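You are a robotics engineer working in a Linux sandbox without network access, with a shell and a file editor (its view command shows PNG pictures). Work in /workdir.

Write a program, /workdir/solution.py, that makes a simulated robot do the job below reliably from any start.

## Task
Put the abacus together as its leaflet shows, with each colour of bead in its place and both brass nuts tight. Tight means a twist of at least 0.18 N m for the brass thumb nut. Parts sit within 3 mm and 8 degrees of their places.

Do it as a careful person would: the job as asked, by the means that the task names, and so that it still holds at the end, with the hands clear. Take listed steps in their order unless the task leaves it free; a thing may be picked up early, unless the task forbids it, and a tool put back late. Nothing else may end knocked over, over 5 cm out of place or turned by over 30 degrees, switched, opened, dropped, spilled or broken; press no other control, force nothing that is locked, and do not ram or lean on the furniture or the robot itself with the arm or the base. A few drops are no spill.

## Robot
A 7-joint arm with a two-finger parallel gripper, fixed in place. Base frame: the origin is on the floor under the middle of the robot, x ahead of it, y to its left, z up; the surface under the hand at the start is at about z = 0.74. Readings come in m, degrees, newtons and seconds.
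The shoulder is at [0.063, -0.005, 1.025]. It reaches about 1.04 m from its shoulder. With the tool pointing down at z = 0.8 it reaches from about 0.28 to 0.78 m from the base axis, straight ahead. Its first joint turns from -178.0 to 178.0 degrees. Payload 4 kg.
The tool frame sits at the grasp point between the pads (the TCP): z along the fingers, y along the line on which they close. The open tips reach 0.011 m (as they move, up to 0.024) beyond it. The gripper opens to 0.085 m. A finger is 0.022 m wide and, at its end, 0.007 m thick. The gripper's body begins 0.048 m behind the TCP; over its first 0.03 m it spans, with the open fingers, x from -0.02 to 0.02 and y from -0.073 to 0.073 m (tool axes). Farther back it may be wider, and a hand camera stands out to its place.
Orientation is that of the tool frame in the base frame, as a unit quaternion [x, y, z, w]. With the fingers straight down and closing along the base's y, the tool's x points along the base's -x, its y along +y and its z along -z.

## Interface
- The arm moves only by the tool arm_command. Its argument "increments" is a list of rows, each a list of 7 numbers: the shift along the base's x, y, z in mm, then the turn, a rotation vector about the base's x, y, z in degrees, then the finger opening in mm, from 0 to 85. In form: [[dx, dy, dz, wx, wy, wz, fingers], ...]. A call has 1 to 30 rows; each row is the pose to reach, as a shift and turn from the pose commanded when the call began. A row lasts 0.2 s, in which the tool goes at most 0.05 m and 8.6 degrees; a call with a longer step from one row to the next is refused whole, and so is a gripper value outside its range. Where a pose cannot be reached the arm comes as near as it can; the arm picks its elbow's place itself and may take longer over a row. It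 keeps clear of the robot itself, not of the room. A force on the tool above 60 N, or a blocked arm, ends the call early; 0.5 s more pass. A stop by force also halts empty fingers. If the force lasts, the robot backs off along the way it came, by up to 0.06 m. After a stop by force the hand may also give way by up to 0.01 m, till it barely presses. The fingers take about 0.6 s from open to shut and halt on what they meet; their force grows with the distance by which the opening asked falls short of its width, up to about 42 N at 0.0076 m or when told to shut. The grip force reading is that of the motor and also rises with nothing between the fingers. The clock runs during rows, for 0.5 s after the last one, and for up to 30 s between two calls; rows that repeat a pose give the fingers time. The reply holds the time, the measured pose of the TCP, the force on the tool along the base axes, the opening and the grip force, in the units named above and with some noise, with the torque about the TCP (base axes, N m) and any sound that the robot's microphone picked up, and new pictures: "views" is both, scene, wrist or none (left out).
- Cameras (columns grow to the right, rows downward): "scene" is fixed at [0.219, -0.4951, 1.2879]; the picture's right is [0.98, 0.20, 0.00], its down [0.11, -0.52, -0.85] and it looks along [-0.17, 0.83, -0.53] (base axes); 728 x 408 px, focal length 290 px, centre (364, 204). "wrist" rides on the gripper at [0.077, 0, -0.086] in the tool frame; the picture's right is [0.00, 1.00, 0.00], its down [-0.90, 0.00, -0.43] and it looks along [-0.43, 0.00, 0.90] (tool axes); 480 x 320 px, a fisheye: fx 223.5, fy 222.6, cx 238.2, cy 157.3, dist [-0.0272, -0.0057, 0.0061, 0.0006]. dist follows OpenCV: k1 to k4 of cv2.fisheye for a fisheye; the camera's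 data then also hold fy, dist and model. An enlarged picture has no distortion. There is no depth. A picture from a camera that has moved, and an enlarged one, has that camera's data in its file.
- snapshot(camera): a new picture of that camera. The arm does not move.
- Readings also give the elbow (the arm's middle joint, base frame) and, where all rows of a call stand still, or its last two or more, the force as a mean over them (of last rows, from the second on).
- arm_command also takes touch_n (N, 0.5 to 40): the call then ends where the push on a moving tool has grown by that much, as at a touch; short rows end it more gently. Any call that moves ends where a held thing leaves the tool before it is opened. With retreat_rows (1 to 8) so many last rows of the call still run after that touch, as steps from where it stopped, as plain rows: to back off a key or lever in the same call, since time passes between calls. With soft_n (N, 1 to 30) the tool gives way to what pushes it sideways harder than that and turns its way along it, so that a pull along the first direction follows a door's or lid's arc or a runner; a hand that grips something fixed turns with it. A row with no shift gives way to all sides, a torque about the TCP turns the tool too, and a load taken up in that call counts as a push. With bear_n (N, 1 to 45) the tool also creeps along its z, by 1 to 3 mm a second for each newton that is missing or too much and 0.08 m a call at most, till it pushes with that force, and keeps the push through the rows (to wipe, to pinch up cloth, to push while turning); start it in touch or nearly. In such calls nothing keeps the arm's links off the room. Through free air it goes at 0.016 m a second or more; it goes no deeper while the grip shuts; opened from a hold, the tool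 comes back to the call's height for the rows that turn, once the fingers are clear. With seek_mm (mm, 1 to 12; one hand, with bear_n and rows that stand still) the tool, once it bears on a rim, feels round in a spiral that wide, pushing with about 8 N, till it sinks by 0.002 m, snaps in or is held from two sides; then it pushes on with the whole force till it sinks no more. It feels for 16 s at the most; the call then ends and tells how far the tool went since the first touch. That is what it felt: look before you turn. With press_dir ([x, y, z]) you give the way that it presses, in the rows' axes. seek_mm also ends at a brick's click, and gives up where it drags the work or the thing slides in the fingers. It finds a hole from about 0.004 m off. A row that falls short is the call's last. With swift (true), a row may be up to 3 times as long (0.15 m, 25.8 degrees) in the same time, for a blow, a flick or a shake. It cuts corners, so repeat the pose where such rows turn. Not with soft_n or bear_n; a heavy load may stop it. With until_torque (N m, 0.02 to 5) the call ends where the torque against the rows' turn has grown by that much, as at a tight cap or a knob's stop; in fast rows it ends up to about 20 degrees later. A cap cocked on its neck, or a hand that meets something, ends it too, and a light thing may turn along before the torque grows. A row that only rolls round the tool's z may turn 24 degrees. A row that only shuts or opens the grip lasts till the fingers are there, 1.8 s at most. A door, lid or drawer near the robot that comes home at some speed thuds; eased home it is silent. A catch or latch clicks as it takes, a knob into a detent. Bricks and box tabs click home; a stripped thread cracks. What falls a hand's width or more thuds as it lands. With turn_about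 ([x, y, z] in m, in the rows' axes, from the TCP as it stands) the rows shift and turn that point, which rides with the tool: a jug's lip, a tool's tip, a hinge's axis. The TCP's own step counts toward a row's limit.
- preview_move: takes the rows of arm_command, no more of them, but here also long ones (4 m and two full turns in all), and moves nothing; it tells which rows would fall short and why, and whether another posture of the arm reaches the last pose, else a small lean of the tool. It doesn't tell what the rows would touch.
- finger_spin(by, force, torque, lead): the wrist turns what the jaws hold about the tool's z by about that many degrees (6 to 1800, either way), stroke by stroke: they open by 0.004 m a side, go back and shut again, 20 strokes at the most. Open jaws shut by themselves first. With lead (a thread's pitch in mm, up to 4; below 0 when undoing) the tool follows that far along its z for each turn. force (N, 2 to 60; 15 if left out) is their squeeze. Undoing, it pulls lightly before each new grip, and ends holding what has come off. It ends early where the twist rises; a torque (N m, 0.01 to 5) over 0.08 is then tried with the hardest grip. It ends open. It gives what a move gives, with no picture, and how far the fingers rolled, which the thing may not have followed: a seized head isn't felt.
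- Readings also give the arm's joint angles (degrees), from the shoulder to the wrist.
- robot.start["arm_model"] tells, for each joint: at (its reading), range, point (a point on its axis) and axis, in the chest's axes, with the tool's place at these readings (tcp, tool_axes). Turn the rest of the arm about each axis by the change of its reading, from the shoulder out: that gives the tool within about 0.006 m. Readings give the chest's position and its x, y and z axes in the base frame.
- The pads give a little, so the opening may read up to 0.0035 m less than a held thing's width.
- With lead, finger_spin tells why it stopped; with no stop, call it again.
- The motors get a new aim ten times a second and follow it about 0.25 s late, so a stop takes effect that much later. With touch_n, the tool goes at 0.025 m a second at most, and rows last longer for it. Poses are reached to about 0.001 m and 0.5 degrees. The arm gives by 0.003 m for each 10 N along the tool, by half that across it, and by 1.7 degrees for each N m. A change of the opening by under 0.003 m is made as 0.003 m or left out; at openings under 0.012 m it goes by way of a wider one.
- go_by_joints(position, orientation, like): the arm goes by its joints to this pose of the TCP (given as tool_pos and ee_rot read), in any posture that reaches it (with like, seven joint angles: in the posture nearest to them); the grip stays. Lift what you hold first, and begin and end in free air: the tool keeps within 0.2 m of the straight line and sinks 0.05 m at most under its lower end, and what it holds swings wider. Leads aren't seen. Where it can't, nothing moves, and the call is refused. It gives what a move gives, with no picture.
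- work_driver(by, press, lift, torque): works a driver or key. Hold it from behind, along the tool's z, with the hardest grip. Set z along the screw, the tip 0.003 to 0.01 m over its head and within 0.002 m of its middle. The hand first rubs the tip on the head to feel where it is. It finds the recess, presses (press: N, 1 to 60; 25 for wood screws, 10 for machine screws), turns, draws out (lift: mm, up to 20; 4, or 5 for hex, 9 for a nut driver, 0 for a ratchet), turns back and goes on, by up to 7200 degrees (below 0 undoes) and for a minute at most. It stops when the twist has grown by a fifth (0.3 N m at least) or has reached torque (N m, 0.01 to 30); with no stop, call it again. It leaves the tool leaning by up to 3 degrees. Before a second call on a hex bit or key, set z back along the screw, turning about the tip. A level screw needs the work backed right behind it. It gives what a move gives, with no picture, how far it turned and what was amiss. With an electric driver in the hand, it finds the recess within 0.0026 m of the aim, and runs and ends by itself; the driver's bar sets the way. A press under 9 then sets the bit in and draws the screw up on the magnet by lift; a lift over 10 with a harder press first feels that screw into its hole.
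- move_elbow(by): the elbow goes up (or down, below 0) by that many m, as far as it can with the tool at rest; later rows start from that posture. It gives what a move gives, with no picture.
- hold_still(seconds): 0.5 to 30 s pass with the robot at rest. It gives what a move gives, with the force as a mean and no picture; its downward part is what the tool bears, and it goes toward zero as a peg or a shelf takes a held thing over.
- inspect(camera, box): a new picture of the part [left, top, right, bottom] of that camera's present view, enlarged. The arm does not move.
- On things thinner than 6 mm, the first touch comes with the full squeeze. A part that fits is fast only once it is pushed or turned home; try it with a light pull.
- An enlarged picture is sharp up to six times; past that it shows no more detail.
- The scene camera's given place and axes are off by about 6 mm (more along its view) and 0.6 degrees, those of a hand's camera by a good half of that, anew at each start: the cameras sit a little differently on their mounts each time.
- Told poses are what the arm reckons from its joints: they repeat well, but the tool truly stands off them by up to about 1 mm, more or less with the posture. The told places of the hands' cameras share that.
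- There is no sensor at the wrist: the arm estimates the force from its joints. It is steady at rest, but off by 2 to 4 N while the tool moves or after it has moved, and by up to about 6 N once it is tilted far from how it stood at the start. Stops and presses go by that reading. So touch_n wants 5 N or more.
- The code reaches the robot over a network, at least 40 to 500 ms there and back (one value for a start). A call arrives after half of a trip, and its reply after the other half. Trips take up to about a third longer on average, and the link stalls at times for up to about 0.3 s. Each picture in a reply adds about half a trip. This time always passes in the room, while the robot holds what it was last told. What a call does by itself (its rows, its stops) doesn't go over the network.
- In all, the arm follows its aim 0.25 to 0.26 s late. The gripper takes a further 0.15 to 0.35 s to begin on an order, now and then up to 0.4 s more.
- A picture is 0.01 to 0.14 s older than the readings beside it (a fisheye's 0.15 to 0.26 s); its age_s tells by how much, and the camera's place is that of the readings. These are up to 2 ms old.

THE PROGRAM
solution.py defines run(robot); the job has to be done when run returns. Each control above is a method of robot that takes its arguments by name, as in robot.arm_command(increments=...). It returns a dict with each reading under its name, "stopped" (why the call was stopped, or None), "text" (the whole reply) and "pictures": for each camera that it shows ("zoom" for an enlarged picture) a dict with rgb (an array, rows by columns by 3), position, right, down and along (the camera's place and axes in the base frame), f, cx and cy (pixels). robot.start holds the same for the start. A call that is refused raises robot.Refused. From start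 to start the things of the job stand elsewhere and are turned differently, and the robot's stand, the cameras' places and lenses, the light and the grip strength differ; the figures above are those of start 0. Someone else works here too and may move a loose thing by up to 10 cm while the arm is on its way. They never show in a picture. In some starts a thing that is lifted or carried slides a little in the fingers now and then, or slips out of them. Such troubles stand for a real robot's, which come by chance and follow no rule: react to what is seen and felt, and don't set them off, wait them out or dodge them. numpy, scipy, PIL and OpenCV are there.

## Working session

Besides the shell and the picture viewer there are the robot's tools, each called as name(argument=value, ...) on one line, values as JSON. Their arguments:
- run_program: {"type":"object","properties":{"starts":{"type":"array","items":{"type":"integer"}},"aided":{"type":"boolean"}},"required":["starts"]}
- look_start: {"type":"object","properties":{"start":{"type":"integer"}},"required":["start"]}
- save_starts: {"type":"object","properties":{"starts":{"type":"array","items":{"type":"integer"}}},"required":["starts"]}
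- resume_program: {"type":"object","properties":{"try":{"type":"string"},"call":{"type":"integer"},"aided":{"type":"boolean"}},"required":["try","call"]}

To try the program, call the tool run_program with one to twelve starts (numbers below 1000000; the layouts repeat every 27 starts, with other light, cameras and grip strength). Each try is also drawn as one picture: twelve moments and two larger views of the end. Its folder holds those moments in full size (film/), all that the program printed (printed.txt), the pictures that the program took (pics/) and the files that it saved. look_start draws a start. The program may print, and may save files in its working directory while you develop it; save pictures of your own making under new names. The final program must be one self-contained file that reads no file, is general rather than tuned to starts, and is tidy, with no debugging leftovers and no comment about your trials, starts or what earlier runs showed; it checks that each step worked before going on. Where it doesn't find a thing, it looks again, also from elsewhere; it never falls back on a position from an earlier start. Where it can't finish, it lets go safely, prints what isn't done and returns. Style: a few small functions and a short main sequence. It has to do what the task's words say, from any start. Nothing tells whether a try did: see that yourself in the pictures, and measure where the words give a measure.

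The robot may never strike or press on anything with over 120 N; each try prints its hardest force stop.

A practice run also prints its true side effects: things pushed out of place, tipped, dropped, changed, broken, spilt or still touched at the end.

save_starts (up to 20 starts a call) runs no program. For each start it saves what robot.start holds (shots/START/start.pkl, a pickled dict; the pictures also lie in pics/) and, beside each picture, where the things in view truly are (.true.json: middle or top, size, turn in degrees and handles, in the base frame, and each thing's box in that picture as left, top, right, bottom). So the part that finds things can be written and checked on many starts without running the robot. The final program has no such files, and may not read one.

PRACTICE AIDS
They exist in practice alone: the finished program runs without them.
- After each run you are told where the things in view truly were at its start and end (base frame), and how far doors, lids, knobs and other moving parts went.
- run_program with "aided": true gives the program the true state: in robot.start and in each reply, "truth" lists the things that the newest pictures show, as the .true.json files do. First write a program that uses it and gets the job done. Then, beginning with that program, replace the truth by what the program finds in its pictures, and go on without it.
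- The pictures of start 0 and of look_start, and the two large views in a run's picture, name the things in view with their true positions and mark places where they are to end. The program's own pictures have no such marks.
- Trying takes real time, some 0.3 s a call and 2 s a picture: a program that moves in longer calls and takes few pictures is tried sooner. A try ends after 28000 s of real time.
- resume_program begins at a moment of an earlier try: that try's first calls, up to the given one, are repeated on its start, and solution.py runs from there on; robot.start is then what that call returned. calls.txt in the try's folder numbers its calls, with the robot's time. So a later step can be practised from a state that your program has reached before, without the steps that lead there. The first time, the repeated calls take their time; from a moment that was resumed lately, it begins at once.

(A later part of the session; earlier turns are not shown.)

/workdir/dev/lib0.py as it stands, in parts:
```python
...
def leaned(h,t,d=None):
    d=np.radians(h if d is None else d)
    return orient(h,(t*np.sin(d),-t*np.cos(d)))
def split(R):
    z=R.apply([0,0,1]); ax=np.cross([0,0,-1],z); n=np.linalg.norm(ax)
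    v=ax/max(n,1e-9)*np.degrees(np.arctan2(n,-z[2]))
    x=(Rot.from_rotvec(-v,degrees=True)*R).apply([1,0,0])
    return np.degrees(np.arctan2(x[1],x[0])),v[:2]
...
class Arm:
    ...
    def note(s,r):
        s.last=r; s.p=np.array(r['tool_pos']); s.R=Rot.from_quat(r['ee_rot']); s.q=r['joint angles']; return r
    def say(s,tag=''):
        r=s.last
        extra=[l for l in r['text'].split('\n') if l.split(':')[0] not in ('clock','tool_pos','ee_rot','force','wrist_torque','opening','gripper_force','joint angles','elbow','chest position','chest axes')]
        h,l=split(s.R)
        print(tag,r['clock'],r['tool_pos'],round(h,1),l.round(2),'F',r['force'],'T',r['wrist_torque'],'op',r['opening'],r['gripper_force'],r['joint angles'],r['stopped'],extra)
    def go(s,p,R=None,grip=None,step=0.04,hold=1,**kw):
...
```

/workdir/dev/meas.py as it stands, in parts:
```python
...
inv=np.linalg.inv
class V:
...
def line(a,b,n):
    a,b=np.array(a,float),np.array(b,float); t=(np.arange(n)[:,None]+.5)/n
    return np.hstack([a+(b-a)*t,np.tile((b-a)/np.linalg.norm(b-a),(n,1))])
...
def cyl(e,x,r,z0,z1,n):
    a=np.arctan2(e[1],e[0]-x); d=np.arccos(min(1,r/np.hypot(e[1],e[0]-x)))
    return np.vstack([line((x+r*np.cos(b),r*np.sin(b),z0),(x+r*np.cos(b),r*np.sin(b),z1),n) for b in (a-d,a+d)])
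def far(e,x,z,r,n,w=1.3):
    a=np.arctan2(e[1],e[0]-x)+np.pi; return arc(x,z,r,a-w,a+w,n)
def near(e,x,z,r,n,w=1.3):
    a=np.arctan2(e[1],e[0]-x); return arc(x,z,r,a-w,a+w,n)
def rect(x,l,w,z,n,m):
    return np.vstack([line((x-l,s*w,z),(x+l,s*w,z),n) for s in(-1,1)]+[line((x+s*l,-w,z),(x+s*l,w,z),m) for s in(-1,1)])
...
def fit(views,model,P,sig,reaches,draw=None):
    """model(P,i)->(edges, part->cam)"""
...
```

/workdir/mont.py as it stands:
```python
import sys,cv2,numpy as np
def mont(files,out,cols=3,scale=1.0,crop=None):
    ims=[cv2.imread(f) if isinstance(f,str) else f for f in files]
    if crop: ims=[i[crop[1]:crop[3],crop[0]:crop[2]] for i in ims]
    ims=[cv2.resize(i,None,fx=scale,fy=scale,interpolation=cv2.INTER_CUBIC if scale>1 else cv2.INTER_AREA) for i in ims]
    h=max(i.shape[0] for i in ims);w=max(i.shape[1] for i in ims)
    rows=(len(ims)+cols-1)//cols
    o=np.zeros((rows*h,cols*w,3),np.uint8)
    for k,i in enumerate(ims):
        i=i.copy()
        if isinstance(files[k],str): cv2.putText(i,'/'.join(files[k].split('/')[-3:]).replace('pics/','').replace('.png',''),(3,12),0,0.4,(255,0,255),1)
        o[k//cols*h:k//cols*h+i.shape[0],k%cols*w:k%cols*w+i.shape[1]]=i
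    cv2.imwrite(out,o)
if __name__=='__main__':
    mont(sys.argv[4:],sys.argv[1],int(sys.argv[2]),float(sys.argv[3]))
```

View /workdir/tmp/b.png

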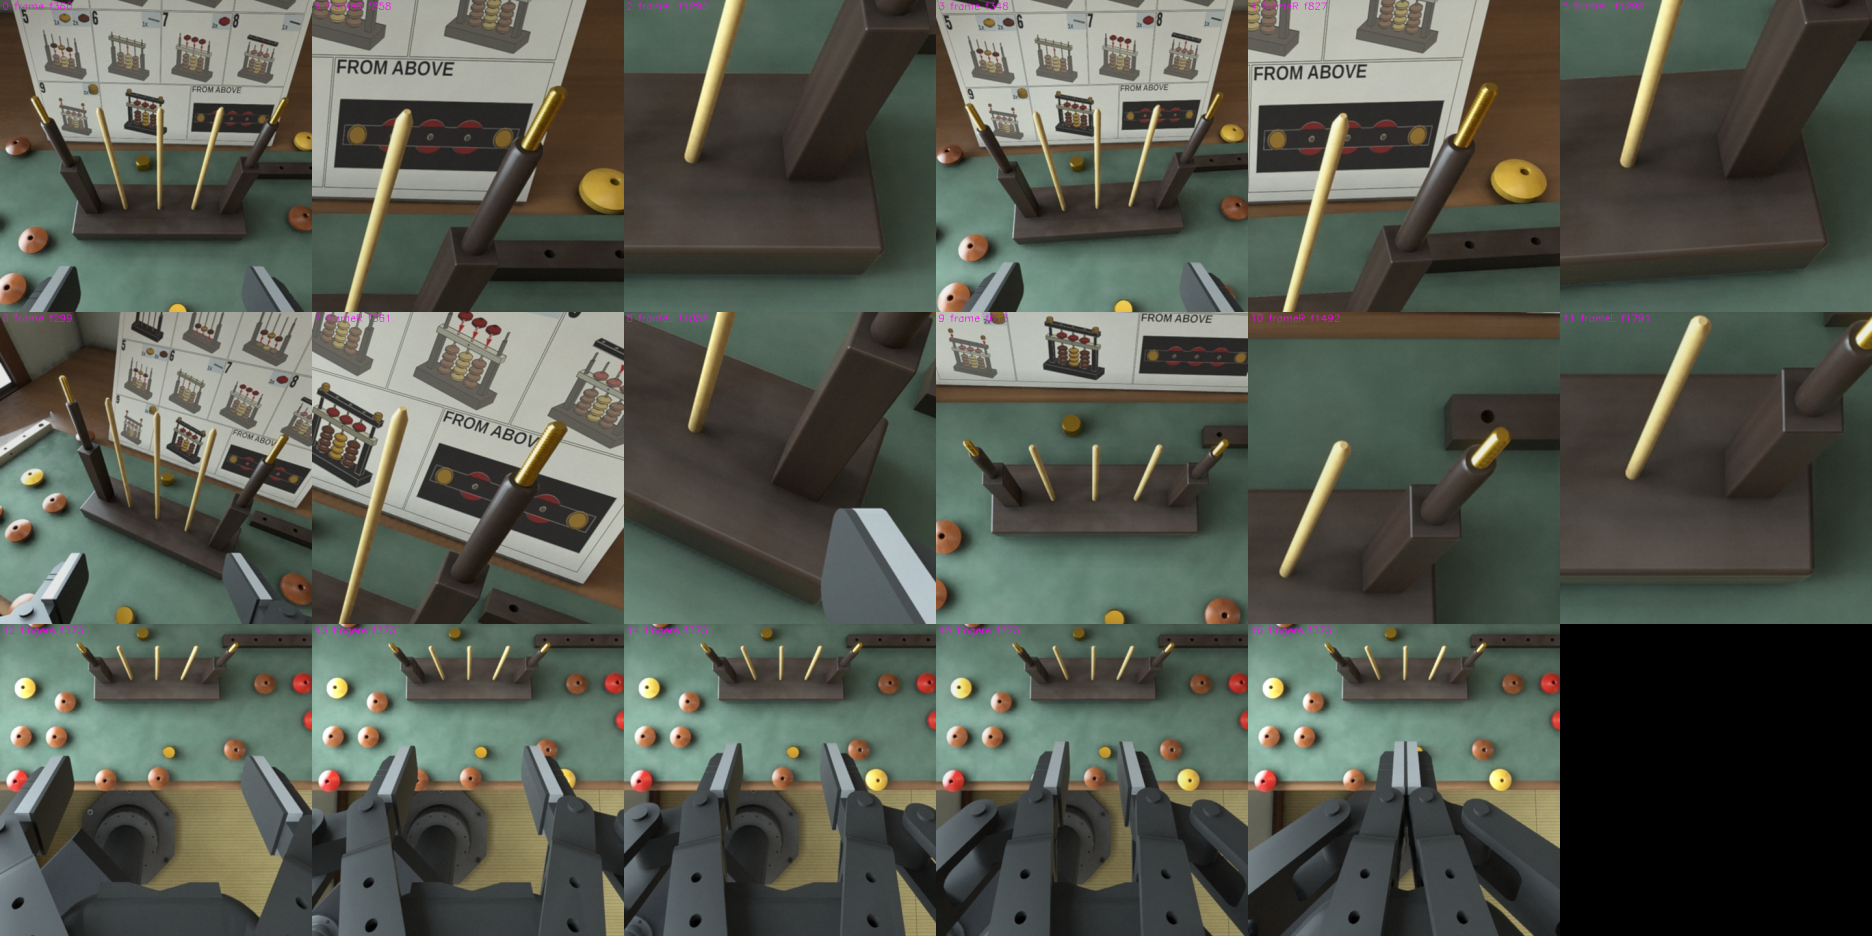

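View /workdir/tmp/a.png

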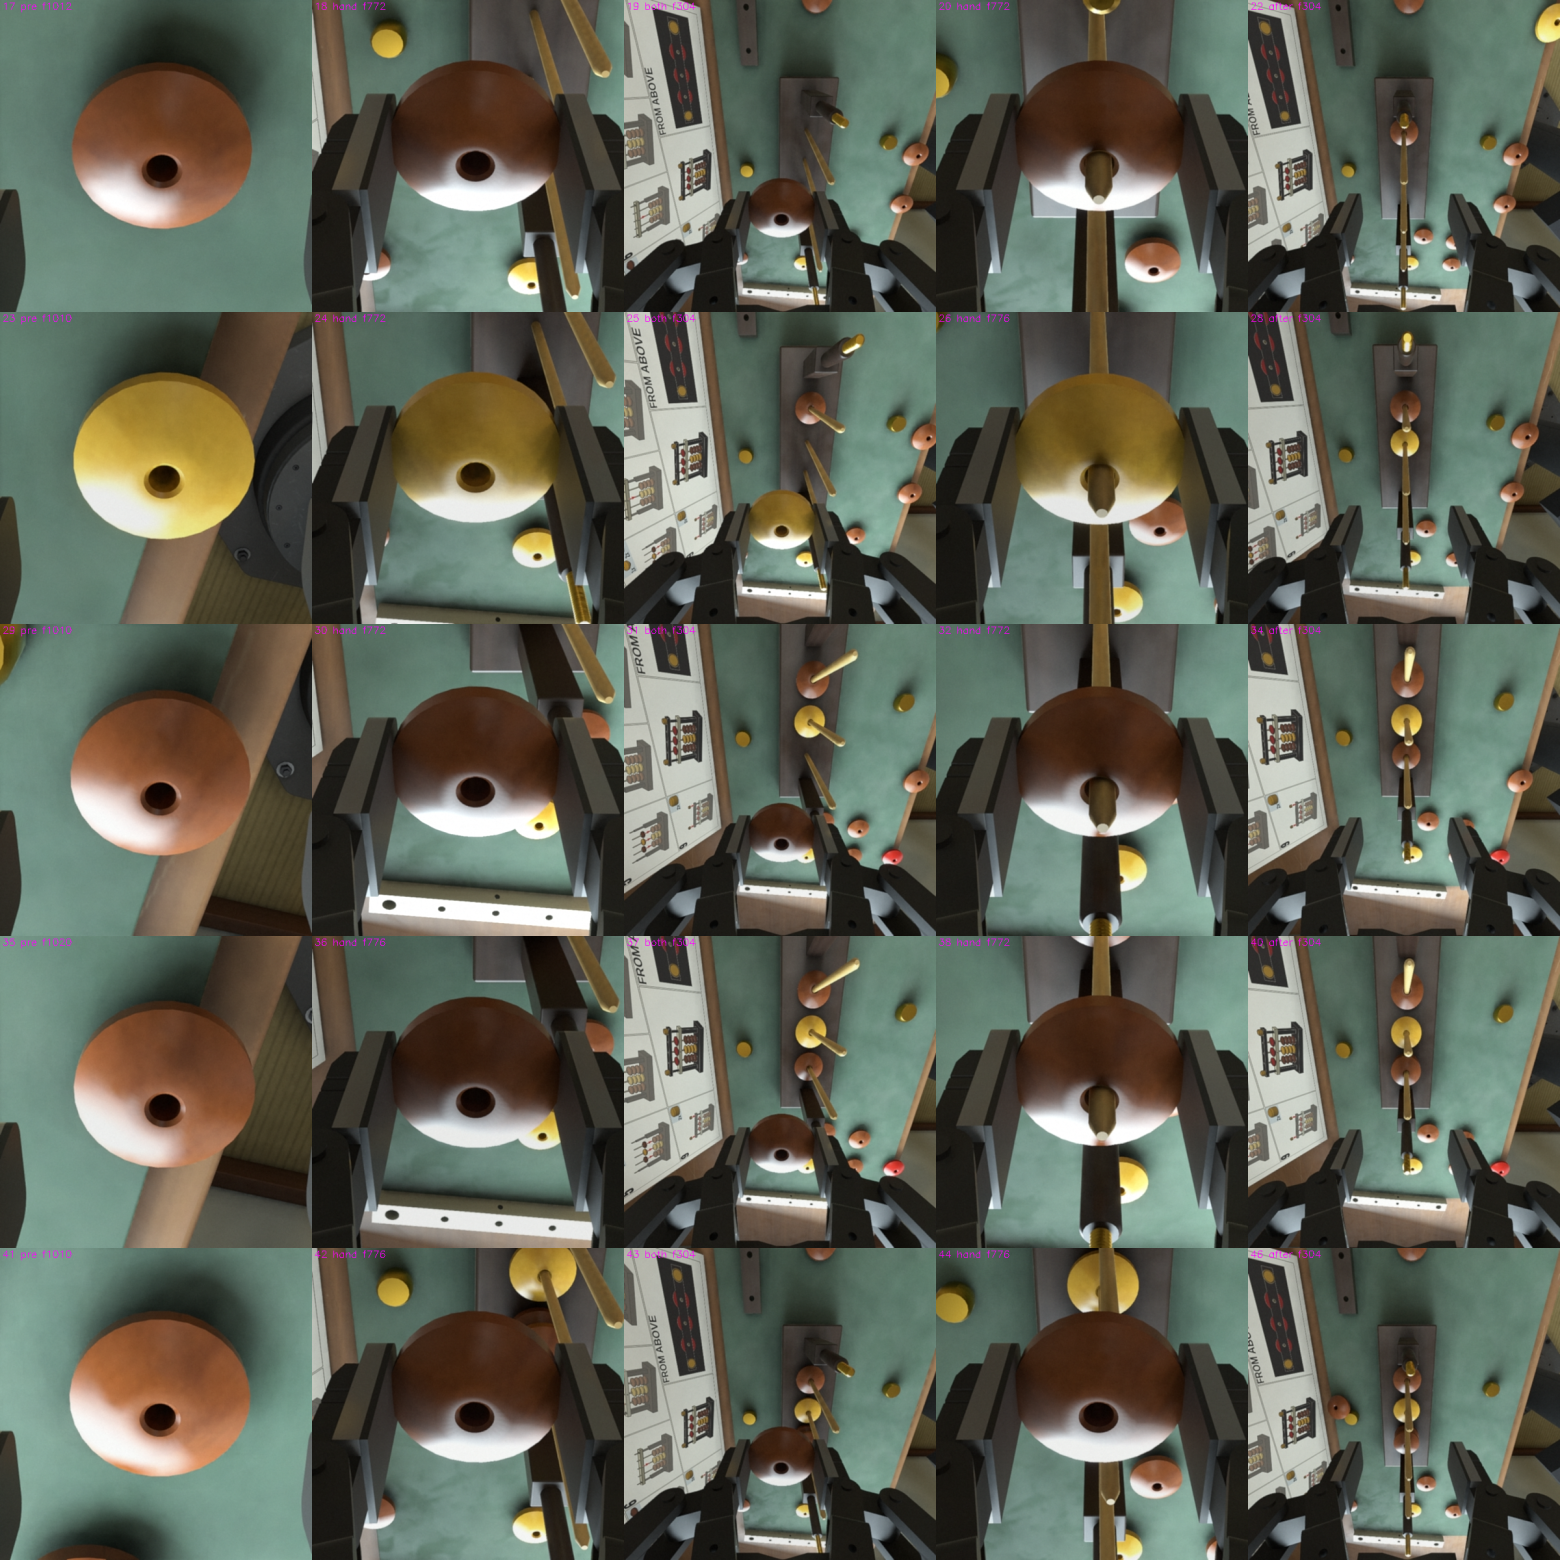

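```bash
cd /workdir/dev; cat > m3.py <<'E'
from meas import *
L=pickle.load(open('/workdir/runs/004_start0/log.pkl','rb')); L5=pickle.load(open('/workdir/runs/005_start0/log.pkl','rb'))
def boxsil(e,x,l,w,z0,z1,n,m):
    return np.vstack([line((x-l+4,s*w,z),(x+l-4,s*w,z),n) for s in(-1,1) for z in [z0 if s*e[1]>w else z1]]+[line((x+s*l,-w+4,z),(x+s*l,w-4,z),m) for s in(-1,1) for z in [z0 if s*(e[0]-x)>l else z1]])
def post(e,x,l,w):
    c=np.array([(x+a*l,b*w) for a in(-1,1) for b in (-1,1)]); d=c-e[:2]; m=np.array([x,0])-e[:2]
    a=np.arctan2(m[0]*d[:,1]-m[1]*d[:,0],d@m)
    return np.vstack([line((*c[i],70),(*c[i],128),8) for i in (a.argmin(),a.argmax())])
def frame(P,e):
    o=[boxsil(e,0,P['bl'],P['bw'],P['b0'],P['bh'],20,10)]
    for x in (-P['pitch'],0,P['pitch']): o+=[cyl(e,x,P['rr'],36,190,15),far(e,x,P['rt'],P['rtr'],4,.8)+[0,0,0 if np.hypot(e[0]-x,e[1])>.6*(e[2]-200) else 900,0,0,0],near(e,x,P['bh2'],P['rr'],4,1.0)]
    for x in (-P['px'],P['px']):
        o+=[rect(x,P['sq'],P['sq2'],P['sh'],3,3),post(e,x,P['sq'],P['sq2']),cyl(e,x,P['pr'],135,183,10),cyl(e,x,P['sr'],190,207,8),far(e,x,P['st'],P['str'],8,1.0),near(e,x,P['pt2'],3,5,1.0)]
    return np.vstack(o)
P=dict(x=513.6,y=322.1,z=748.5,yaw=-44.85,bl=124,bw=42,b0=3,bh=30.5,bh2=32,pitch=50,rr=3,rt=201.5,rtr=1.3,px=98,sq=10,sq2=11,sh=132,pr=6,sr=3,st=210,str=2.2,pt2=188,half=.5,c0=-1.8,c1=0,c2=0,c3=-.27,c4=.22,c5=-.24)
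def cam(P,i):
    return inv(views[i].T@T([P['c0'],P['c1'],P['c2']],[P['c3'],P['c4'],P['c5']]))
def model(P,i):
    M=cam(P,i)@T([P['x'],P['y'],P['z']],[0,0,P['yaw']])
    return frame(P,inv(M)[:3,3]),M
pr=lambda P:print({k:round(float(v),2) for k,v in P.items()})
views=[V(c) for c in L+L5 if c['tag'].startswith('frame') and 'dist' not in c]+[V(L[i]) for i in (32,33,36)]
sig=dict(x=5,y=5,yaw=2,c0=4,c1=4,c2=4,c3=.5,c4=.5,c5=.5)
P,ims=fit(views,model,P,sig,[4]); pr(P)
sig.update({k:2 for k in 'b0 bh bh2 rt st sh pt2 bl bw pitch px rr sq sq2 pr sr'.split()}); sig.update(half=.5,rtr=.3,str=.3)
P,ims=fit(views,model,P,sig,[3,2,1]); pr(P)
mont([ims[i] for i in (21,23,26,28)],'/workdir/tmp/a.png',2,0.7)
E
time OMP_NUM_THREADS=1 python3 m3.py
cd ..; python3 - <<'E'
import json,numpy as np
for s in range(27):
    T={}
    for c in ('scene','wrist'):
        for t in json.load(open(f'shots/{s}/pics/000_{c}.true.json'))['things']: T[tuple(t['centre'])]=t
    fr=[t for t in T.values() if 'frame' in t['name']][0]; B=[t for t in T.values() if 'bead' in t['name']]
    P=np.array([b['centre'] for b in B])*1000; y=np.radians(fr['yaw']); q=(P[:,:2]-np.array(fr['centre'][:2])*1000)@np.array([[np.cos(y),-np.sin(y)],[np.sin(y),np.cos(y)]])
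    d=np.linalg.norm(np.maximum(abs(q)-[125,42.5],0),axis=1); D=np.linalg.norm(P[:,None,:2]-P[None,:,:2],axis=2)+np.eye(len(P))*999
    r=np.hypot(P[:,0]-60,P[:,1]); az=np.degrees(np.arctan2(P[:,1],P[:,0]-60)); n=(P[:,0]+P[:,1])*.7071; u=(P[:,0]-P[:,1])*.7071
    print(s,'frame gap %.0f'%d.min(),q[d.argmin()].round(),'bead gap %.0f r %.0f-%.0f az %.0f..%.0f n %.0f..%.0f u %.0f..%.0f'%(D.min(),r.min(),r.max(),az.min(),az.max(),n.min(),n.max(),u.min(),u.max()),sorted({(b['centre'][2],b['tilt']) for b in B}))
E
```

```text
0 324 0.58 | 1 109 1.35 | 2 148 0.31 | 3 322 0.3 | 4 114 1.53 | 5 194 0.74 | 6 308 0.54 | 7 131 0.74 | 8 171 0.53 | 9 320 0.66 | 10 134 1.02 | 11 134 1.41 | 12 316 0.66 | 13 166 0.84 | 14 122 0.8 | 15 322 0.6 | 16 131 0.49 | 17 121 0.68 | 18 323 0.52 | 19 99 1.0 | 20 99 0.93 | 21 321 0.61 | 22 105 1.43 | 23 64 3.04 | 24 318 0.58 | 25 106 1.48 | 26 63 2.09 | 27 319 0.37 | 28 108 1.01 | 29 65 2.2 | 30 311 0.57 | 31 122 0.84 | 32 109 1.35 | 33 14 0.14 | 34 31 1.07 | 35 84 0.81 | 
{'x': 513.7, 'y': 322.11, 'z': 748.5, 'yaw': -44.78, 'bl': 124.0, 'bw': 42.0, 'b0': 3.0, 'bh': 30.5, 'bh2': 32.0, 'pitch': 50.0, 'rr': 3.0, 'rt': 201.5, 'rtr': 1.3, 'px': 98.0, 'sq': 10.0, 'sq2': 11.0, 'sh': 132.0, 'pr': 6.0, 'sr': 3.0, 'st': 210.0, 'str': 2.2, 'pt2': 188.0, 'half': 0.5, 'c0': -2.56, 'c1': -0.34, 'c2': -0.41, 'c3': -0.3, 'c4': 0.32, 'c5': -0.28}
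0 312 0.38 | 1 100 0.67 | 2 146 0.3 | 3 314 0.24 | 4 111 0.99 | 5 193 0.57 | 6 301 0.4 | 7 127 0.69 | 8 164 0.31 | 9 293 0.49 | 10 129 0.83 | 11 131 0.8 | 12 310 0.42 | 13 163 0.44 | 14 122 0.45 | 15 317 0.37 | 16 128 0.46 | 17 121 0.4 | 18 296 0.26 | 19 99 0.38 | 20 99 0.75 | 21 304 0.32 | 22 95 0.6 | 23 63 1.05 | 24 306 0.43 | 25 104 0.68 | 26 62 1.22 | 27 308 0.36 | 28 107 0.64 | 29 64 1.18 | 30 296 0.31 | 31 116 0.62 | 32 101 0.93 | 33 14 0.33 | 34 32 0.29 | 35 85 0.32 | 
{'x': 513.68, 'y': 322.01, 'z': 748.5, 'yaw': -44.85, 'bl': 124.26, 'bw': 42.12, 'b0': 6.33, 'bh': 30.3, 'bh2': 32.9, 'pitch': 50.05, 'rr': 3.08, 'rt': 201.87, 'rtr': 1.3, 'px': 98.01, 'sq': 9.52, 'sq2': 10.77, 'sh': 132.08, 'pr': 5.9, 'sr': 2.88, 'st': 210.56, 'str': 2.01, 'pt2': 188.58, 'half': 0.3, 'c0': -2.38, 'c1': -0.59, 'c2': -0.6, 'c3': -0.36, 'c4': 0.29, 'c5': -0.23}
0 frame gap 62 [-187.  -44.] bead gap 68 r 348-795 az -6..73 n 388..748 u -142..482 [(0.75, 0), (0.759, 0)]
1 frame gap 31 [ 0. 74.] bead gap 65 r 363-758 az -11..68 n 395..686 u -142..610 [(0.759, 0)]
2 frame gap 64 [  88. -106.] bead gap 53 r 361-737 az -9..73 n 376..583 u -180..588 [(0.75, 0), (0.754, 37), (0.759, 0)]
3 frame gap 37 [63. 80.] bead gap 68 r 403-715 az 9..69 n 445..724 u -184..410 [(0.759, 0)]
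4 frame gap 24 [82. 66.] bead gap 75 r 421-801 az -8..64 n 450..761 u -139..589 [(0.759, 0)]
5 frame gap 30 [-25.  72.] bead gap 70 r 424-763 az -4..74 n 443..744 u -218..507 [(0.759, 0)]
6 frame gap 40 [165.  14.] bead gap 84 r 304-720 az -13..88 n 339..675 u -236..527 [(0.754, 34), (0.759, 0)]
7 frame gap 25 [-37.  67.] bead gap 60 r 307-691 az -12..75 n 349..666 u -185..556 [(0.759, 0)]
8 frame gap 53 [147.  90.] bead gap 64 r 417-797 az -3..67 n 436..722 u -137..602 [(0.759, 0)]
9 frame gap 28 [ 8. 70.] bead gap 76 r 400-817 az -5..62 n 393..747 u -135..586 [(0.75, 0), (0.759, 0)]
10 frame gap 44 [107. -87.] bead gap 64 r 311-730 az -15..64 n 346..583 u -101..590 [(0.759, 0)]
11 frame gap 37 [40. 79.] bead gap 68 r 314-782 az -14..66 n 337..620 u -83..651 [(0.759, 0)]
12 frame gap 56 [-93. -98.] bead gap 63 r 385-844 az -9..74 n 394..722 u -155..558 [(0.754, 35), (0.759, 0)]
13 frame gap 31 [79. 74.] bead gap 60 r 359-817 az -4..72 n 393..724 u -190..494 [(0.759, 0)]
14 frame gap 40 [-54.  82.] bead gap 69 r 429-815 az -10..63 n 443..764 u -105..639 [(0.75, 0), (0.759, 0)]
15 frame gap 29 [37. 71.] bead gap 59 r 372-773 az -6..81 n 387..721 u -216..533 [(0.753, 33), (0.759, 0)]
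16 frame gap 59 [  77. -101.] bead gap 65 r 407-789 az -6..73 n 438..788 u -226..539 [(0.75, 0), (0.753, 33), (0.759, 0)]
17 frame gap 44 [-13.  87.] bead gap 74 r 400-786 az -0..83 n 441..772 u -281..490 [(0.75, 0), (0.751, 7), (0.759, 0)]
18 frame gap 40 [143.  78.] bead gap 57 r 366-791 az -13..62 n 392..670 u -75..668 [(0.759, 0)]
19 frame gap 40 [165. -16.] bead gap 67 r 349-695 az -9..77 n 390..686 u -219..527 [(0.753, 33), (0.759, 0)]
20 frame gap 38 [-78.  81.] bead gap 71 r 356-861 az -4..68 n 391..753 u -111..579 [(0.75, 0), (0.753, 27), (0.759, 0)]
21 frame gap 27 [55. 69.] bead gap 52 r 362-735 az -3..72 n 390..663 u -237..514 [(0.759, 0)]
22 frame gap 30 [155.  22.] bead gap 62 r 351-772 az -2..73 n 374..714 u -204..492 [(0.753, 34), (0.759, 0)]
23 frame gap 40 [165. -23.] bead gap 54 r 378-713 az -9..77 n 387..721 u -191..536 [(0.759, 0)]
24 frame gap 24 [149. -23.] bead gap 71 r 379-813 az -5..72 n 346..696 u -134..561 [(0.75, 3), (0.759, 0)]
25 frame gap 53 [-164.   78.] bead gap 67 r 356-749 az 1..83 n 388..708 u -292..408 [(0.759, 0)]
26 frame gap 50 [175.  -1.] bead gap 60 r 332-873 az -8..68 n 374..747 u -136..632 [(0.75, 0), (0.752, 12), (0.753, 33), (0.759, 0)]
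real	0m24.870s
user	0m24.524s
sys	0m0.433s
```

View /workdir/tmp/a.png

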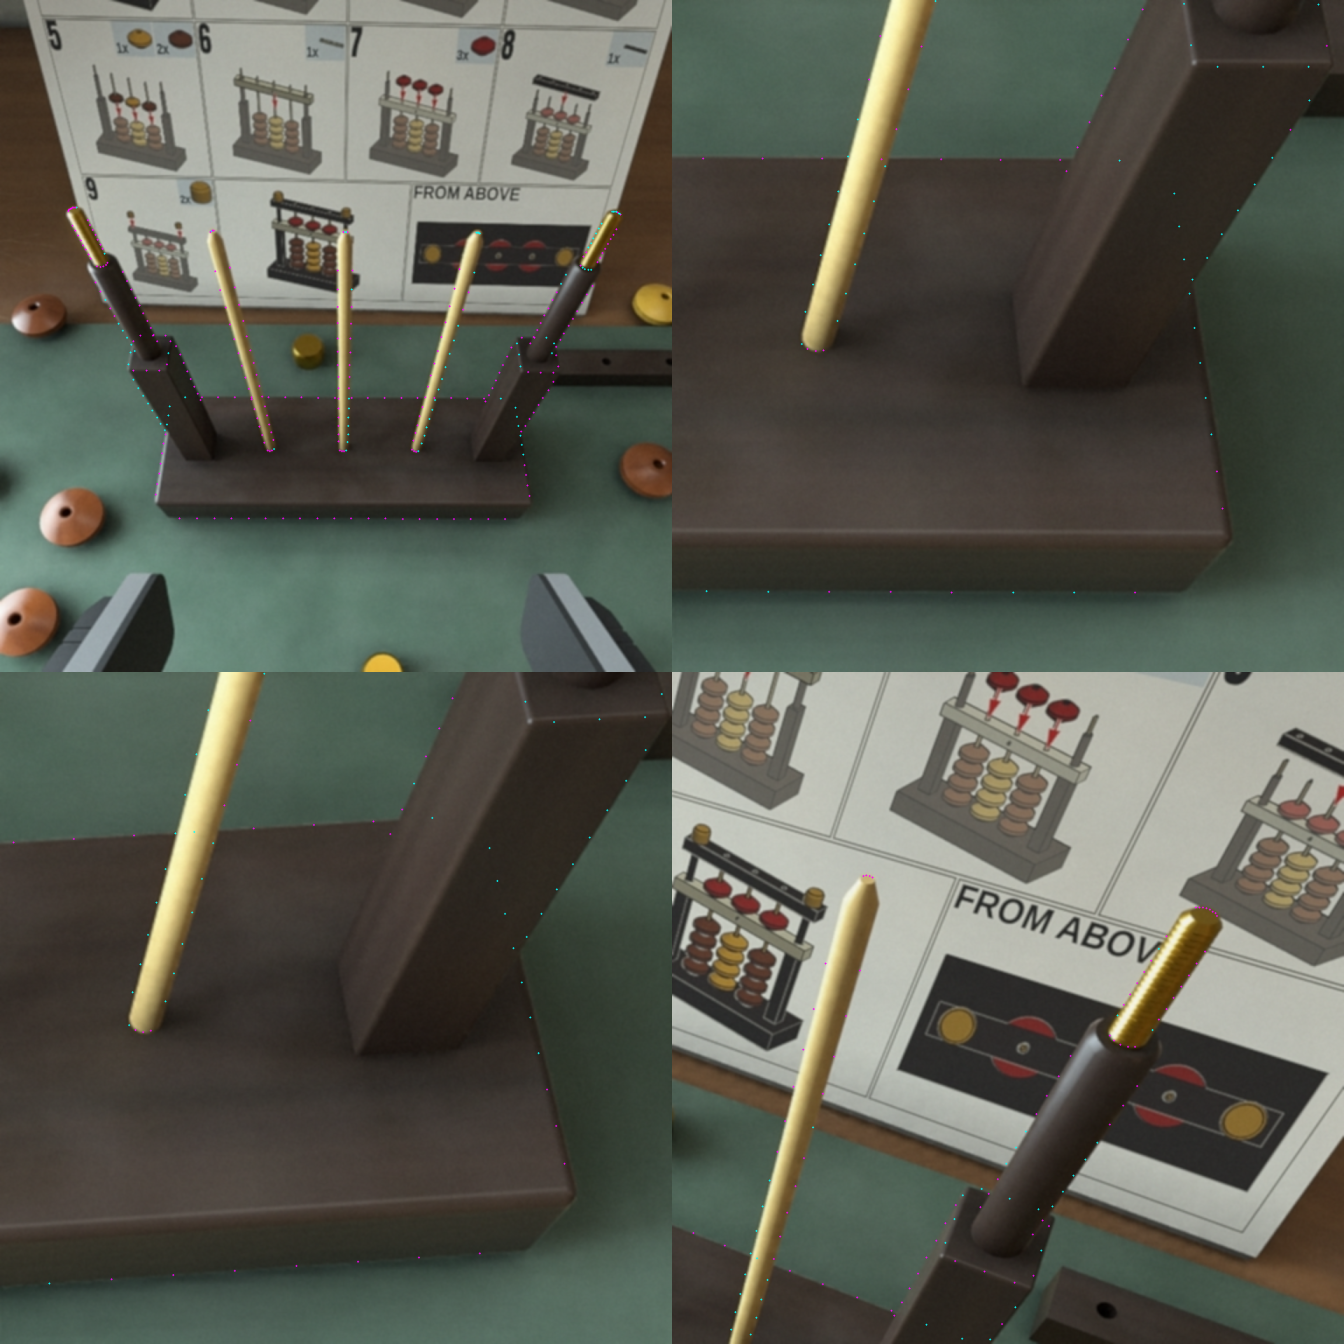

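```bash
cd /workdir; cat dev/lib0.py - > solution.py <<'E'
def run(robot):
    a=Arm(robot)
    print(robot.start['elbow'])
    a.go([*a.p[:2],1.11])
    R=leaned(25,15)
    a.note(robot.go_by_joints(position=[.5,.2,1.11],orientation=list(R.as_quat()),like=[25,15,0,80,0,70,0])); a.say('joints'); print(a.last['elbow'])
    a.go([.55,.25,1.0],leaned(-45,0))
    p0=a.p.copy(); R0=a.R
    def step(d,n=1,**k):
        d=np.array(d,float)
        a.note(robot.arm_command(increments=[[*map(float,d*(i+1)/n),85] for i in range(n)]+[[*map(float,d),85]],**k))
        print(d,'->',((a.p-p0)*1000).round(1),(a.R*R0.inv()).as_rotvec(degrees=True).round(2),a.q,a.last['force'])
    for i in range(3): step([0]*6)
    for i in range(8): step([.2,0,0,0,0,0])
    for i in range(8): step([-.2,0,0,0,0,0])
    for i in range(8): step([0,0,0,0,0,.1])
    for i in range(8): step([0,0,0,0,0,-.1])
    for i in range(6): step([0,0,0,.1,0,0])
    for i in range(6): step([0,0,0,-.1,0,0])
    for d in ([0,0,20,0,0,0],[20,0,0,0,0,0],[0,20,0,0,0,0],[0,0,0,0,0,5],[0,0,0,0,0,-5]):
        step(d,4); step(-np.array(d),4)
    step([0,0,30,0,0,0],2)
    for i in range(6): step([0,0,-5,0,0,0],2,touch_n=10)
    a.note(robot.hold_still(seconds=3)); step([0]*6)
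    print(robot.preview_move(increments=[[300,0,0,0,0,0,85]]))
E
```

```text
(no output)
```

run_program(starts=[14])

```text
start 14: the program ran to its end; ended at 114 s after 72 calls; force stops 0; side effects: none; picture: runs/006_start14/film.png
truly, at the start (base frame, m): abacus frame middle [0.62, 0.286, 0.854], turned -45.0 degrees; brown bead middle [0.372, 0.294, 0.759], turned 54.0 degrees; yellow bead middle [0.875, 0.008, 0.759], turned 37.0 degrees; brown bead middle [0.72, 0.305, 0.759], turned 104.0 degrees; brown bead middle [0.508, 0.573, 0.759], turned 126.0 degrees; yellow bead middle [0.64, 0.382, 0.759], turned -15.0 degrees; brown bead middle [0.622, 0.054, 0.759], turned -50.0 degrees; brown bead middle [0.482, 0.145, 0.759], turned -106.0 degrees; yellow bead middle [0.504, 0.251, 0.759], turned 176.0 degrees; brown bead middle [0.778, -0.126, 0.75], turned -47.0 degrees; brown bead middle [0.339, 0.44, 0.759], turned -39.0 degrees; yellow bead middle [0.769, -0.033, 0.759], turned 100.0 degrees; brown bead middle [0.406, 0.514, 0.759], turned -106.0 degrees; red bead middle [0.701, -0.007, 0.759], turned -141.0 degrees; red bead middle [0.273, 0.421, 0.759], turned -104.0 degrees; red bead middle [0.827, 0.058, 0.759], turned 44.0 degrees
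truly, at the end (base frame, m): abacus frame middle [0.62, 0.286, 0.854], turned -45.0 degrees; brown bead middle [0.372, 0.294, 0.759], turned 54.0 degrees; brown bead middle [0.72, 0.305, 0.759], turned 104.0 degrees; brown bead middle [0.508, 0.573, 0.759], turned 126.0 degrees; yellow bead middle [0.64, 0.382, 0.759], turned -15.0 degrees; brown bead middle [0.622, 0.054, 0.759], turned -50.0 degrees; brown bead middle [0.482, 0.145, 0.759], turned -106.0 degrees; yellow bead middle [0.504, 0.251, 0.759], turned 176.0 degrees; brown bead middle [0.778, -0.126, 0.75], turned -47.0 degrees; brown bead middle [0.339, 0.44, 0.759], turned -39.0 degrees; yellow bead middle [0.769, -0.033, 0.759], turned 100.0 degrees; brown bead middle [0.406, 0.514, 0.759], turned -106.0 degrees; red bead middle [0.701, -0.007, 0.759], turned -141.0 degrees; red bead middle [0.273, 0.421, 0.759], turned -104.0 degrees; red bead middle [0.827, 0.058, 0.759], turned 44.0 degrees; white beam middle [0.478, 0.419, 0.757], turned -122.0 degrees
-66.2] [0.1, 1.4, 0.2]
[  0.   0. -20.   0.   0.   0.] -> [-0.3 -0.4  0.1] [0. 0. 0.] [33.5, 34.8, 13.0, 66.8, -7.9, 78.9, -66.0] [0.6, -0.7, 1.5]
[20.  0.  0.  0.  0.  0.] -> [19.2 -0.6 -0.3] [0. 0. 0.] [32.1, 37.4, 13.0, 62.1, -8.3, 81.0, -65.2] [1.8, -0.8, 0.1]
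[-20.   0.   0.   0.   0.   0.] -> [-0.5  0.   0.4] [0. 0. 0.] [33.5, 34.8, 13.0, 66.8, -7.8, 78.9, -66.0] [-1.1, -1.2, 0.1]
[ 0. 20.  0.  0.  0.  0.] -> [-0.6 20.  -0.3] [0. 0. 0.] [35.0, 36.2, 12.8, 64.4, -7.9, 79.9, -67.9] [1.3, -1.9, 1.5]
[  0. -20.   0.   0.   0.   0.] -> [-0.1  0.   0.4] [0. 0. 0.] [33.4, 34.8, 12.9, 66.7, -7.8, 78.9, -66.0] [1.2, -0.3, -0.3]
[0. 0. 0. 0. 0. 5.] -> [-0.4  0.4 -0.1] [-0.01 -0.02  4.53] [32.9, 34.9, 11.8, 66.7, -7.2, 78.9, -61.9] [0.8, -0.5, 0.5]
[ 0.  0.  0.  0.  0. -5.] -> [-0.1  0.   0. ] [ 0.    0.   -0.26] [33.5, 34.9, 12.9, 66.7, -7.8, 78.9, -66.3] [0.7, 0.4, -0.9]
[ 0.  0.  0.  0.  0. -5.] -> [0.1 0.1 0.3] [-0.04 -0.09 -5.24] [34.1, 34.9, 14.1, 66.8, -8.4, 78.9, -70.9] [0.2, 1.2, 2.3]
[0. 0. 0. 0. 0. 5.] -> [0.1 0.  0.2] [-0.04 -0.1  -0.51] [33.5, 34.8, 12.9, 66.7, -7.8, 78.9, -66.4] [0.7, 0.2, 0.9]
[ 0.  0. 30.  0.  0.  0.] -> [-0.6  0.  29.9] [-0.04 -0.1  -0.51] [33.4, 34.1, 13.0, 62.6, -7.6, 83.8, -66.8] [2.1, 0.6, 1.8]
[ 0.  0. -5.  0.  0.  0.] -> [-0.4  0.  24.7] [ 0.    0.   -0.51] [33.4, 34.2, 13.0, 63.3, -7.6, 82.9, -66.7] [1.2, -0.8, 1.1]
[ 0.  0. -5.  0.  0.  0.] -> [-0.6 -0.1 20.1] [ 0.    0.   -0.51] [33.4, 34.3, 13.0, 64.0, -7.6, 82.2, -66.7] [-0.5, -1.0, -0.4]
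[ 0.  0. -5.  0.  0.  0.] -> [-0.6  0.  15.4] [ 0.    0.   -0.51] [33.4, 34.4, 12.9, 64.7, -7.6, 81.3, -66.6] [-0.1, 0.4, -0.6]
[ 0.  0. -5.  0.  0.  0.] -> [ 0.  -0.1  9.8] [ 0.    0.   -0.51] [33.4, 34.6, 12.9, 65.4, -7.7, 80.5, -66.5] [1.0, 0.0, 2.6]
[ 0.  0. -5.  0.  0.  0.] -> [-0.1 -0.4  5.1] [ 0.    0.   -0.51] [33.4, 34.7, 12.9, 66.1, -7.7, 79.7, -66.5] [0.7, -0.7, 2.1]
[ 0.  0. -5.  0.  0.  0.] -> [-0.1 -0.2 -0.7] [-0.04 -0.1  -0.51] [33.4, 34.9, 12.8, 66.8, -7.7, 78.8, -66.4] [0.2, -0.8, 0.8]
[0. 0. 0. 0. 0. 0.] -> [-0.1 -0.3 -0.6] [-0.04 -0.1  -0.51] [33.4, 34.8, 12.8, 66.8, -7.7, 78.8, -66.4] [0.2, -0.9, 0.6]
{'stopped': None, 'text': 'would fall short: row 1 (row 1: joint 4 at its end (1 is at the shoulder); short by 0.158 m and 0.0 degrees; no clear posture reaches the last pose from here)', 'would fall short': 'row 1 (row 1: joint 4 at its end (1 is at the shoulder); short by 0.158 m and 0.0 degrees; no clear posture reaches the last pose from here)', 'pictures': {}}
```

```bash
cd /workdir; cut -c1-200 runs/006_start14/printed.txt | head -54 | sed 's/  */ /g'
```

```text
[0.2311, -0.214, 1.3442]
go err [-0.5 -1.3 0.5] 13.1 [0.4584, -0.011, 1.1105] -179.7 [0.11 0. ] F [1.5, 0.2, 1.6] T [0.05, 0.18, -0.07] op 0.0853 0.2 [170.9, -11.5, 175.0, 81.8, 0.9, 86.8, -175.6] None ["joints allow a turn
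joints 22.9 [0.4998, 0.2003, 1.11] 24.8 [ 6.11 -13.84] F [-0.1, -2.2, 0.6] T [0.46, -0.14, 0.0] op 0.0853 0.1 [24.9, 12.3, 0.7, 82.7, 0.0, 69.9, 0.6] None []
[0.1428, 0.0331, 1.436]
go err [ 0.5 -0.3 0. ] 26.0 [0.5505, 0.2497, 1.0] -44.7 [ 0.42 -0.17] F [0.4, -0.7, 0.1] T [0.17, 0.12, -0.12] op 0.0853 0.0 [33.6, 34.9, 13.1, 66.6, -7.9, 79.0, -66.0] None ["joints allow a turn abo
[0. 0. 0. 0. 0. 0.] -> [ 0.1 -0.1 0.1] [0. 0. 0.] [33.5, 34.9, 13.1, 66.7, -7.9, 79.0, -65.9] [0.6, -0.6, 0.2]
[0. 0. 0. 0. 0. 0.] -> [ 0.1 -0.1 0. ] [0. 0. 0.] [33.5, 34.9, 13.1, 66.7, -7.9, 79.0, -65.9] [0.6, -0.6, 0.2]
[0. 0. 0. 0. 0. 0.] -> [ 0.1 -0.1 0.1] [0. 0. 0.] [33.5, 34.9, 13.1, 66.7, -7.9, 79.0, -65.9] [0.5, -0.7, 0.1]
[0.2 0. 0. 0. 0. 0. ] -> [ 0.1 -0.1 0.1] [0. 0. 0.] [33.5, 34.9, 13.1, 66.7, -7.9, 79.0, -65.9] [0.6, -0.6, 0.1]
[0.2 0. 0. 0. 0. 0. ] -> [ 0.1 -0.1 0.1] [0. 0. 0.] [33.5, 34.9, 13.1, 66.7, -7.9, 79.0, -65.9] [0.7, -0.6, 0.2]
[0.2 0. 0. 0. 0. 0. ] -> [ 0.1 -0.1 0.1] [0. 0. 0.] [33.5, 34.9, 13.1, 66.7, -7.9, 79.0, -65.9] [0.6, -0.6, 0.2]
[0.2 0. 0. 0. 0. 0. ] -> [ 0.1 -0.1 0.1] [0. 0. 0.] [33.5, 34.9, 13.1, 66.7, -7.9, 79.0, -65.9] [0.7, -0.8, 0.2]
[0.2 0. 0. 0. 0. 0. ] -> [1.2 0. 0.1] [0. 0. 0.] [33.5, 35.0, 13.1, 66.4, -7.9, 79.1, -65.9] [0.6, -0.3, 0.2]
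[0.2 0. 0. 0. 0. 0. ] -> [1.2 0. 0.2] [0. 0. 0.] [33.5, 35.0, 13.1, 66.4, -7.9, 79.1, -65.9] [0.4, -0.3, 0.2]
[0.2 0. 0. 0. 0. 0. ] -> [1.2 0. 0.2] [0. 0. 0.] [33.5, 35.0, 13.1, 66.4, -7.9, 79.1, -65.9] [0.7, -0.3, 0.0]
[0.2 0. 0. 0. 0. 0. ] -> [1.2 0. 0.2] [0. 0. 0.] [33.5, 35.0, 13.1, 66.4, -7.9, 79.1, -65.9] [0.6, -0.1, 0.1]
[-0.2 0. 0. 0. 0. 0. ] -> [1.2 0. 0.2] [0. 0. 0.] [33.5, 35.0, 13.1, 66.4, -7.9, 79.1, -65.9] [0.6, -0.2, 0.0]
[-0.2 0. 0. 0. 0. 0. ] -> [1.2 0. 0.2] [0. 0. 0.] [33.5, 35.0, 13.1, 66.4, -7.9, 79.1, -65.9] [0.6, -0.3, 0.1]
[-0.2 0. 0. 0. 0. 0. ] -> [1.2 0. 0.2] [0. 0. 0.] [33.5, 35.0, 13.1, 66.4, -7.9, 79.1, -65.9] [0.5, -0.2, 0.1]
[-0.2 0. 0. 0. 0. 0. ] -> [1.2 0. 0.2] [0. 0. 0.] [33.5, 35.0, 13.1, 66.4, -7.9, 79.1, -65.9] [0.6, -0.4, 0.1]
[-0.2 0. 0. 0. 0. 0. ] -> [0.2 0.1 0.1] [0. 0. 0.] [33.5, 34.9, 13.1, 66.7, -7.9, 79.0, -65.9] [2.3, -1.5, 0.5]
[-0.2 0. 0. 0. 0. 0. ] -> [0.2 0.1 0.1] [0. 0. 0.] [33.5, 34.9, 13.1, 66.6, -7.9, 79.0, -65.9] [2.2, -1.5, 0.6]
[-0.2 0. 0. 0. 0. 0. ] -> [0.2 0.1 0.1] [0. 0. 0.] [33.5, 34.9, 13.1, 66.7, -7.9, 79.0, -65.9] [2.2, -1.6, 0.6]
[-0.2 0. 0. 0. 0. 0. ] -> [0.2 0.1 0.1] [0. 0. 0.] [33.5, 34.9, 13.1, 66.7, -7.9, 79.0, -65.9] [2.1, -1.6, 0.6]
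[0. 0. 0. 0. 0. 0.1] -> [0.2 0.1 0.1] [0. 0. 0.] [33.5, 34.9, 13.1, 66.7, -7.9, 79.0, -65.9] [2.1, -1.5, 0.5]
[0. 0. 0. 0. 0. 0.1] -> [0.2 0.1 0.1] [0. 0. 0.] [33.5, 34.9, 13.1, 66.6, -7.9, 79.0, -65.9] [2.2, -1.5, 0.5]
[0. 0. 0. 0. 0. 0.1] -> [0.2 0.1 0.1] [0. 0. 0.] [33.5, 34.9, 13.1, 66.6, -7.9, 79.0, -65.9] [2.3, -1.6, 0.4]
[0. 0. 0. 0. 0. 0.1] -> [0.2 0.1 0.1] [0. 0. 0.] [33.5, 34.9, 13.1, 66.6, -7.9, 79.0, -65.9] [2.2, -1.6, 0.5]
[0. 0. 0. 0. 0. 0.1] -> [0.2 0. 0.1] [-0. -0. 0.47] [33.5, 34.9, 13.0, 66.6, -7.9, 79.0, -65.5] [2.2, -1.8, 0.0]
[0. 0. 0. 0. 0. 0.1] -> [0.2 0.1 0.1] [-0. -0. 0.47] [33.5, 34.9, 13.0, 66.6, -7.9, 79.0, -65.5] [2.2, -1.7, 0.0]
[0. 0. 0. 0. 0. 0.1] -> [0.2 0.1 0.1] [-0. -0. 0.47] [33.5, 34.9, 13.0, 66.6, -7.9, 79.0, -65.5] [2.1, -1.7, 0.2]
[0. 0. 0. 0. 0. 0.1] -> [0.2 0.1 0.1] [-0. -0. 0.47] [33.5, 34.9, 13.0, 66.6, -7.9, 79.0, -65.5] [2.2, -1.8, 0.1]
[ 0. 0. 0. 0. 0. -0.1] -> [0.2 0.1 0.1] [-0. -0. 0.47] [33.5, 34.9, 13.0, 66.6, -7.9, 79.0, -65.5] [2.2, -1.8, 0.1]
[ 0. 0. 0. 0. 0. -0.1] -> [0.2 0.1 0.1] [-0. -0. 0.47] [33.5, 34.9, 13.0, 66.6, -7.9, 79.0, -65.5] [2.2, -1.8, 0.0]
[ 0. 0. 0. 0. 0. -0.1] -> [0.2 0.1 0.1] [-0. -0. 0.47] [33.5, 34.9, 13.0, 66.6, -7.9, 79.0, -65.5] [2.1, -1.8, 0.1]
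[ 0. 0. 0. 0. 0. -0.1] -> [0.2 0.1 0.1] [-0. -0. 0.47] [33.5, 34.9, 13.0, 66.6, -7.9, 79.0, -65.5] [2.2, -1.7, 0.1]
[ 0. 0. 0. 0. 0. -0.1] -> [0.2 0.1 0.1] [0. 0. 0.] [33.5, 34.9, 13.1, 66.6, -7.9, 79.0, -65.9] [1.6, -0.7, 0.6]
[ 0. 0. 0. 0. 0. -0.1] -> [0.2 0.1 0.1] [0. 0. 0.] [33.5, 34.9, 13.1, 66.6, -7.9, 79.0, -65.9] [1.6, -0.5, 0.6]
[ 0. 0. 0. 0. 0. -0.1] -> [0.2 0.1 0.1] [0. 0. 0.] [33.5, 34.9, 13.1, 66.6, -7.9, 79.0, -65.9] [1.6, -0.5, 0.7]
[ 0. 0. 0. 0. 0. -0.1] -> [0.2 0.1 0.1] [0. 0. 0.] [33.5, 34.9, 13.1, 66.6, -7.9, 79.0, -65.9] [1.5, -0.6, 0.7]
[0. 0. 0. 0.1 0. 0. ] -> [0.2 0.1 0.1] [0. 0. 0.] [33.5, 34.9, 13.1, 66.6, -7.9, 79.0, -65.9] [1.7, -0.4, 0.6]
[0. 0. 0. 0.1 0. 0. ] -> [0.2 0.1 0.1] [0. 0. 0.] [33.5, 34.9, 13.1, 66.6, -7.9, 79.0, -65.9] [1.6, -0.6, 0.7]
[0. 0. 0. 0.1 0. 0. ] -> [0.2 0.1 0.1] [0. 0. 0.] [33.5, 34.9, 13.1, 66.6, -7.9, 79.0, -65.9] [1.6, -0.5, 0.6]
[0. 0. 0. 0.1 0. 0. ] -> [0.2 0.1 0.1] [0. 0. 0.] [33.5, 34.9, 13.1, 66.6, -7.9, 79.0, -65.9] [1.5, -0.6, 0.7]
[0. 0. 0. 0.1 0. 0. ] -> [0.2 0. 0.1] [0.55 0.14 0. ] [33.2, 34.8, 12.9, 66.9, -8.3, 78.7, -65.6] [0.5, -1.0, 1.3]
[0. 0. 0. 0.1 0. 0. ] -> [0.2 0. 0.1] [0.55 0.14 0. ] [33.2, 34.8, 12.9, 66.9, -8.3, 78.7, -65.6] [0.5, -0.8, 1.5]
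[ 0. 0. 0. -0.1 0. 0. ] -> [0.2 0. 0.1] [0.55 0.14 0. ] [33.2, 34.8, 12.9, 66.9, -8.3, 78.7, -65.6] [0.3, -1.0, 1.2]
[ 0. 0. 0. -0.1 0. 0. ] -> [0.2 0. 0.1] [0.55 0.14 0. ] [33.2, 34.8, 12.9, 66.9, -8.3, 78.7, -65.6] [0.4, -1.1, 1.4]
[ 0. 0. 0. -0.1 0. 0. ] -> [0.2 0. 0.1] [0.55 0.14 0. ] [33.2, 34.8, 12.9, 66.9, -8.3, 78.7, -65.6] [0.4, -1.0, 1.3]
[ 0. 0. 0. -0.1 0. 0. ] -> [0.3 0.1 0.1] [0. 0. 0.] [33.5, 34.9, 13.1, 66.6, -7.9, 79.0, -65.9] [1.4, -1.3, -0.8]
[ 0. 0. 0. -0.1 0. 0. ] -> [0.2 0.1 0.1] [0. 0. 0.] [33.5, 34.9, 13.1, 66.6, -7.9, 79.0, -65.9] [1.5, -1.3, -0.9]
[ 0. 0. 0. -0.1 0. 0. ] -> [0.2 0.1 0.1] [0. 0. 0.] [33.5, 34.9, 13.1, 66.6, -7.9, 79.0, -65.9] [1.5, -1.3, -1.0]
[ 0. 0. 20. 0. 0. 0.] -> [-0.2 0. 19.9] [0. 0. 0.] [33.4, 34.3, 13.2, 64.0, -7.8, 82.2, -66.2] [0.1, 1.4, 0.2]
[ 0. 0. -20. 0. 0. 0.] -> [-0.3 -0.4 0.1] [0. 0. 0.] [33.5, 34.8, 13.0, 66.8, -7.9, 78.9, -66.0] [0.6, -0.7, 1.5]
```

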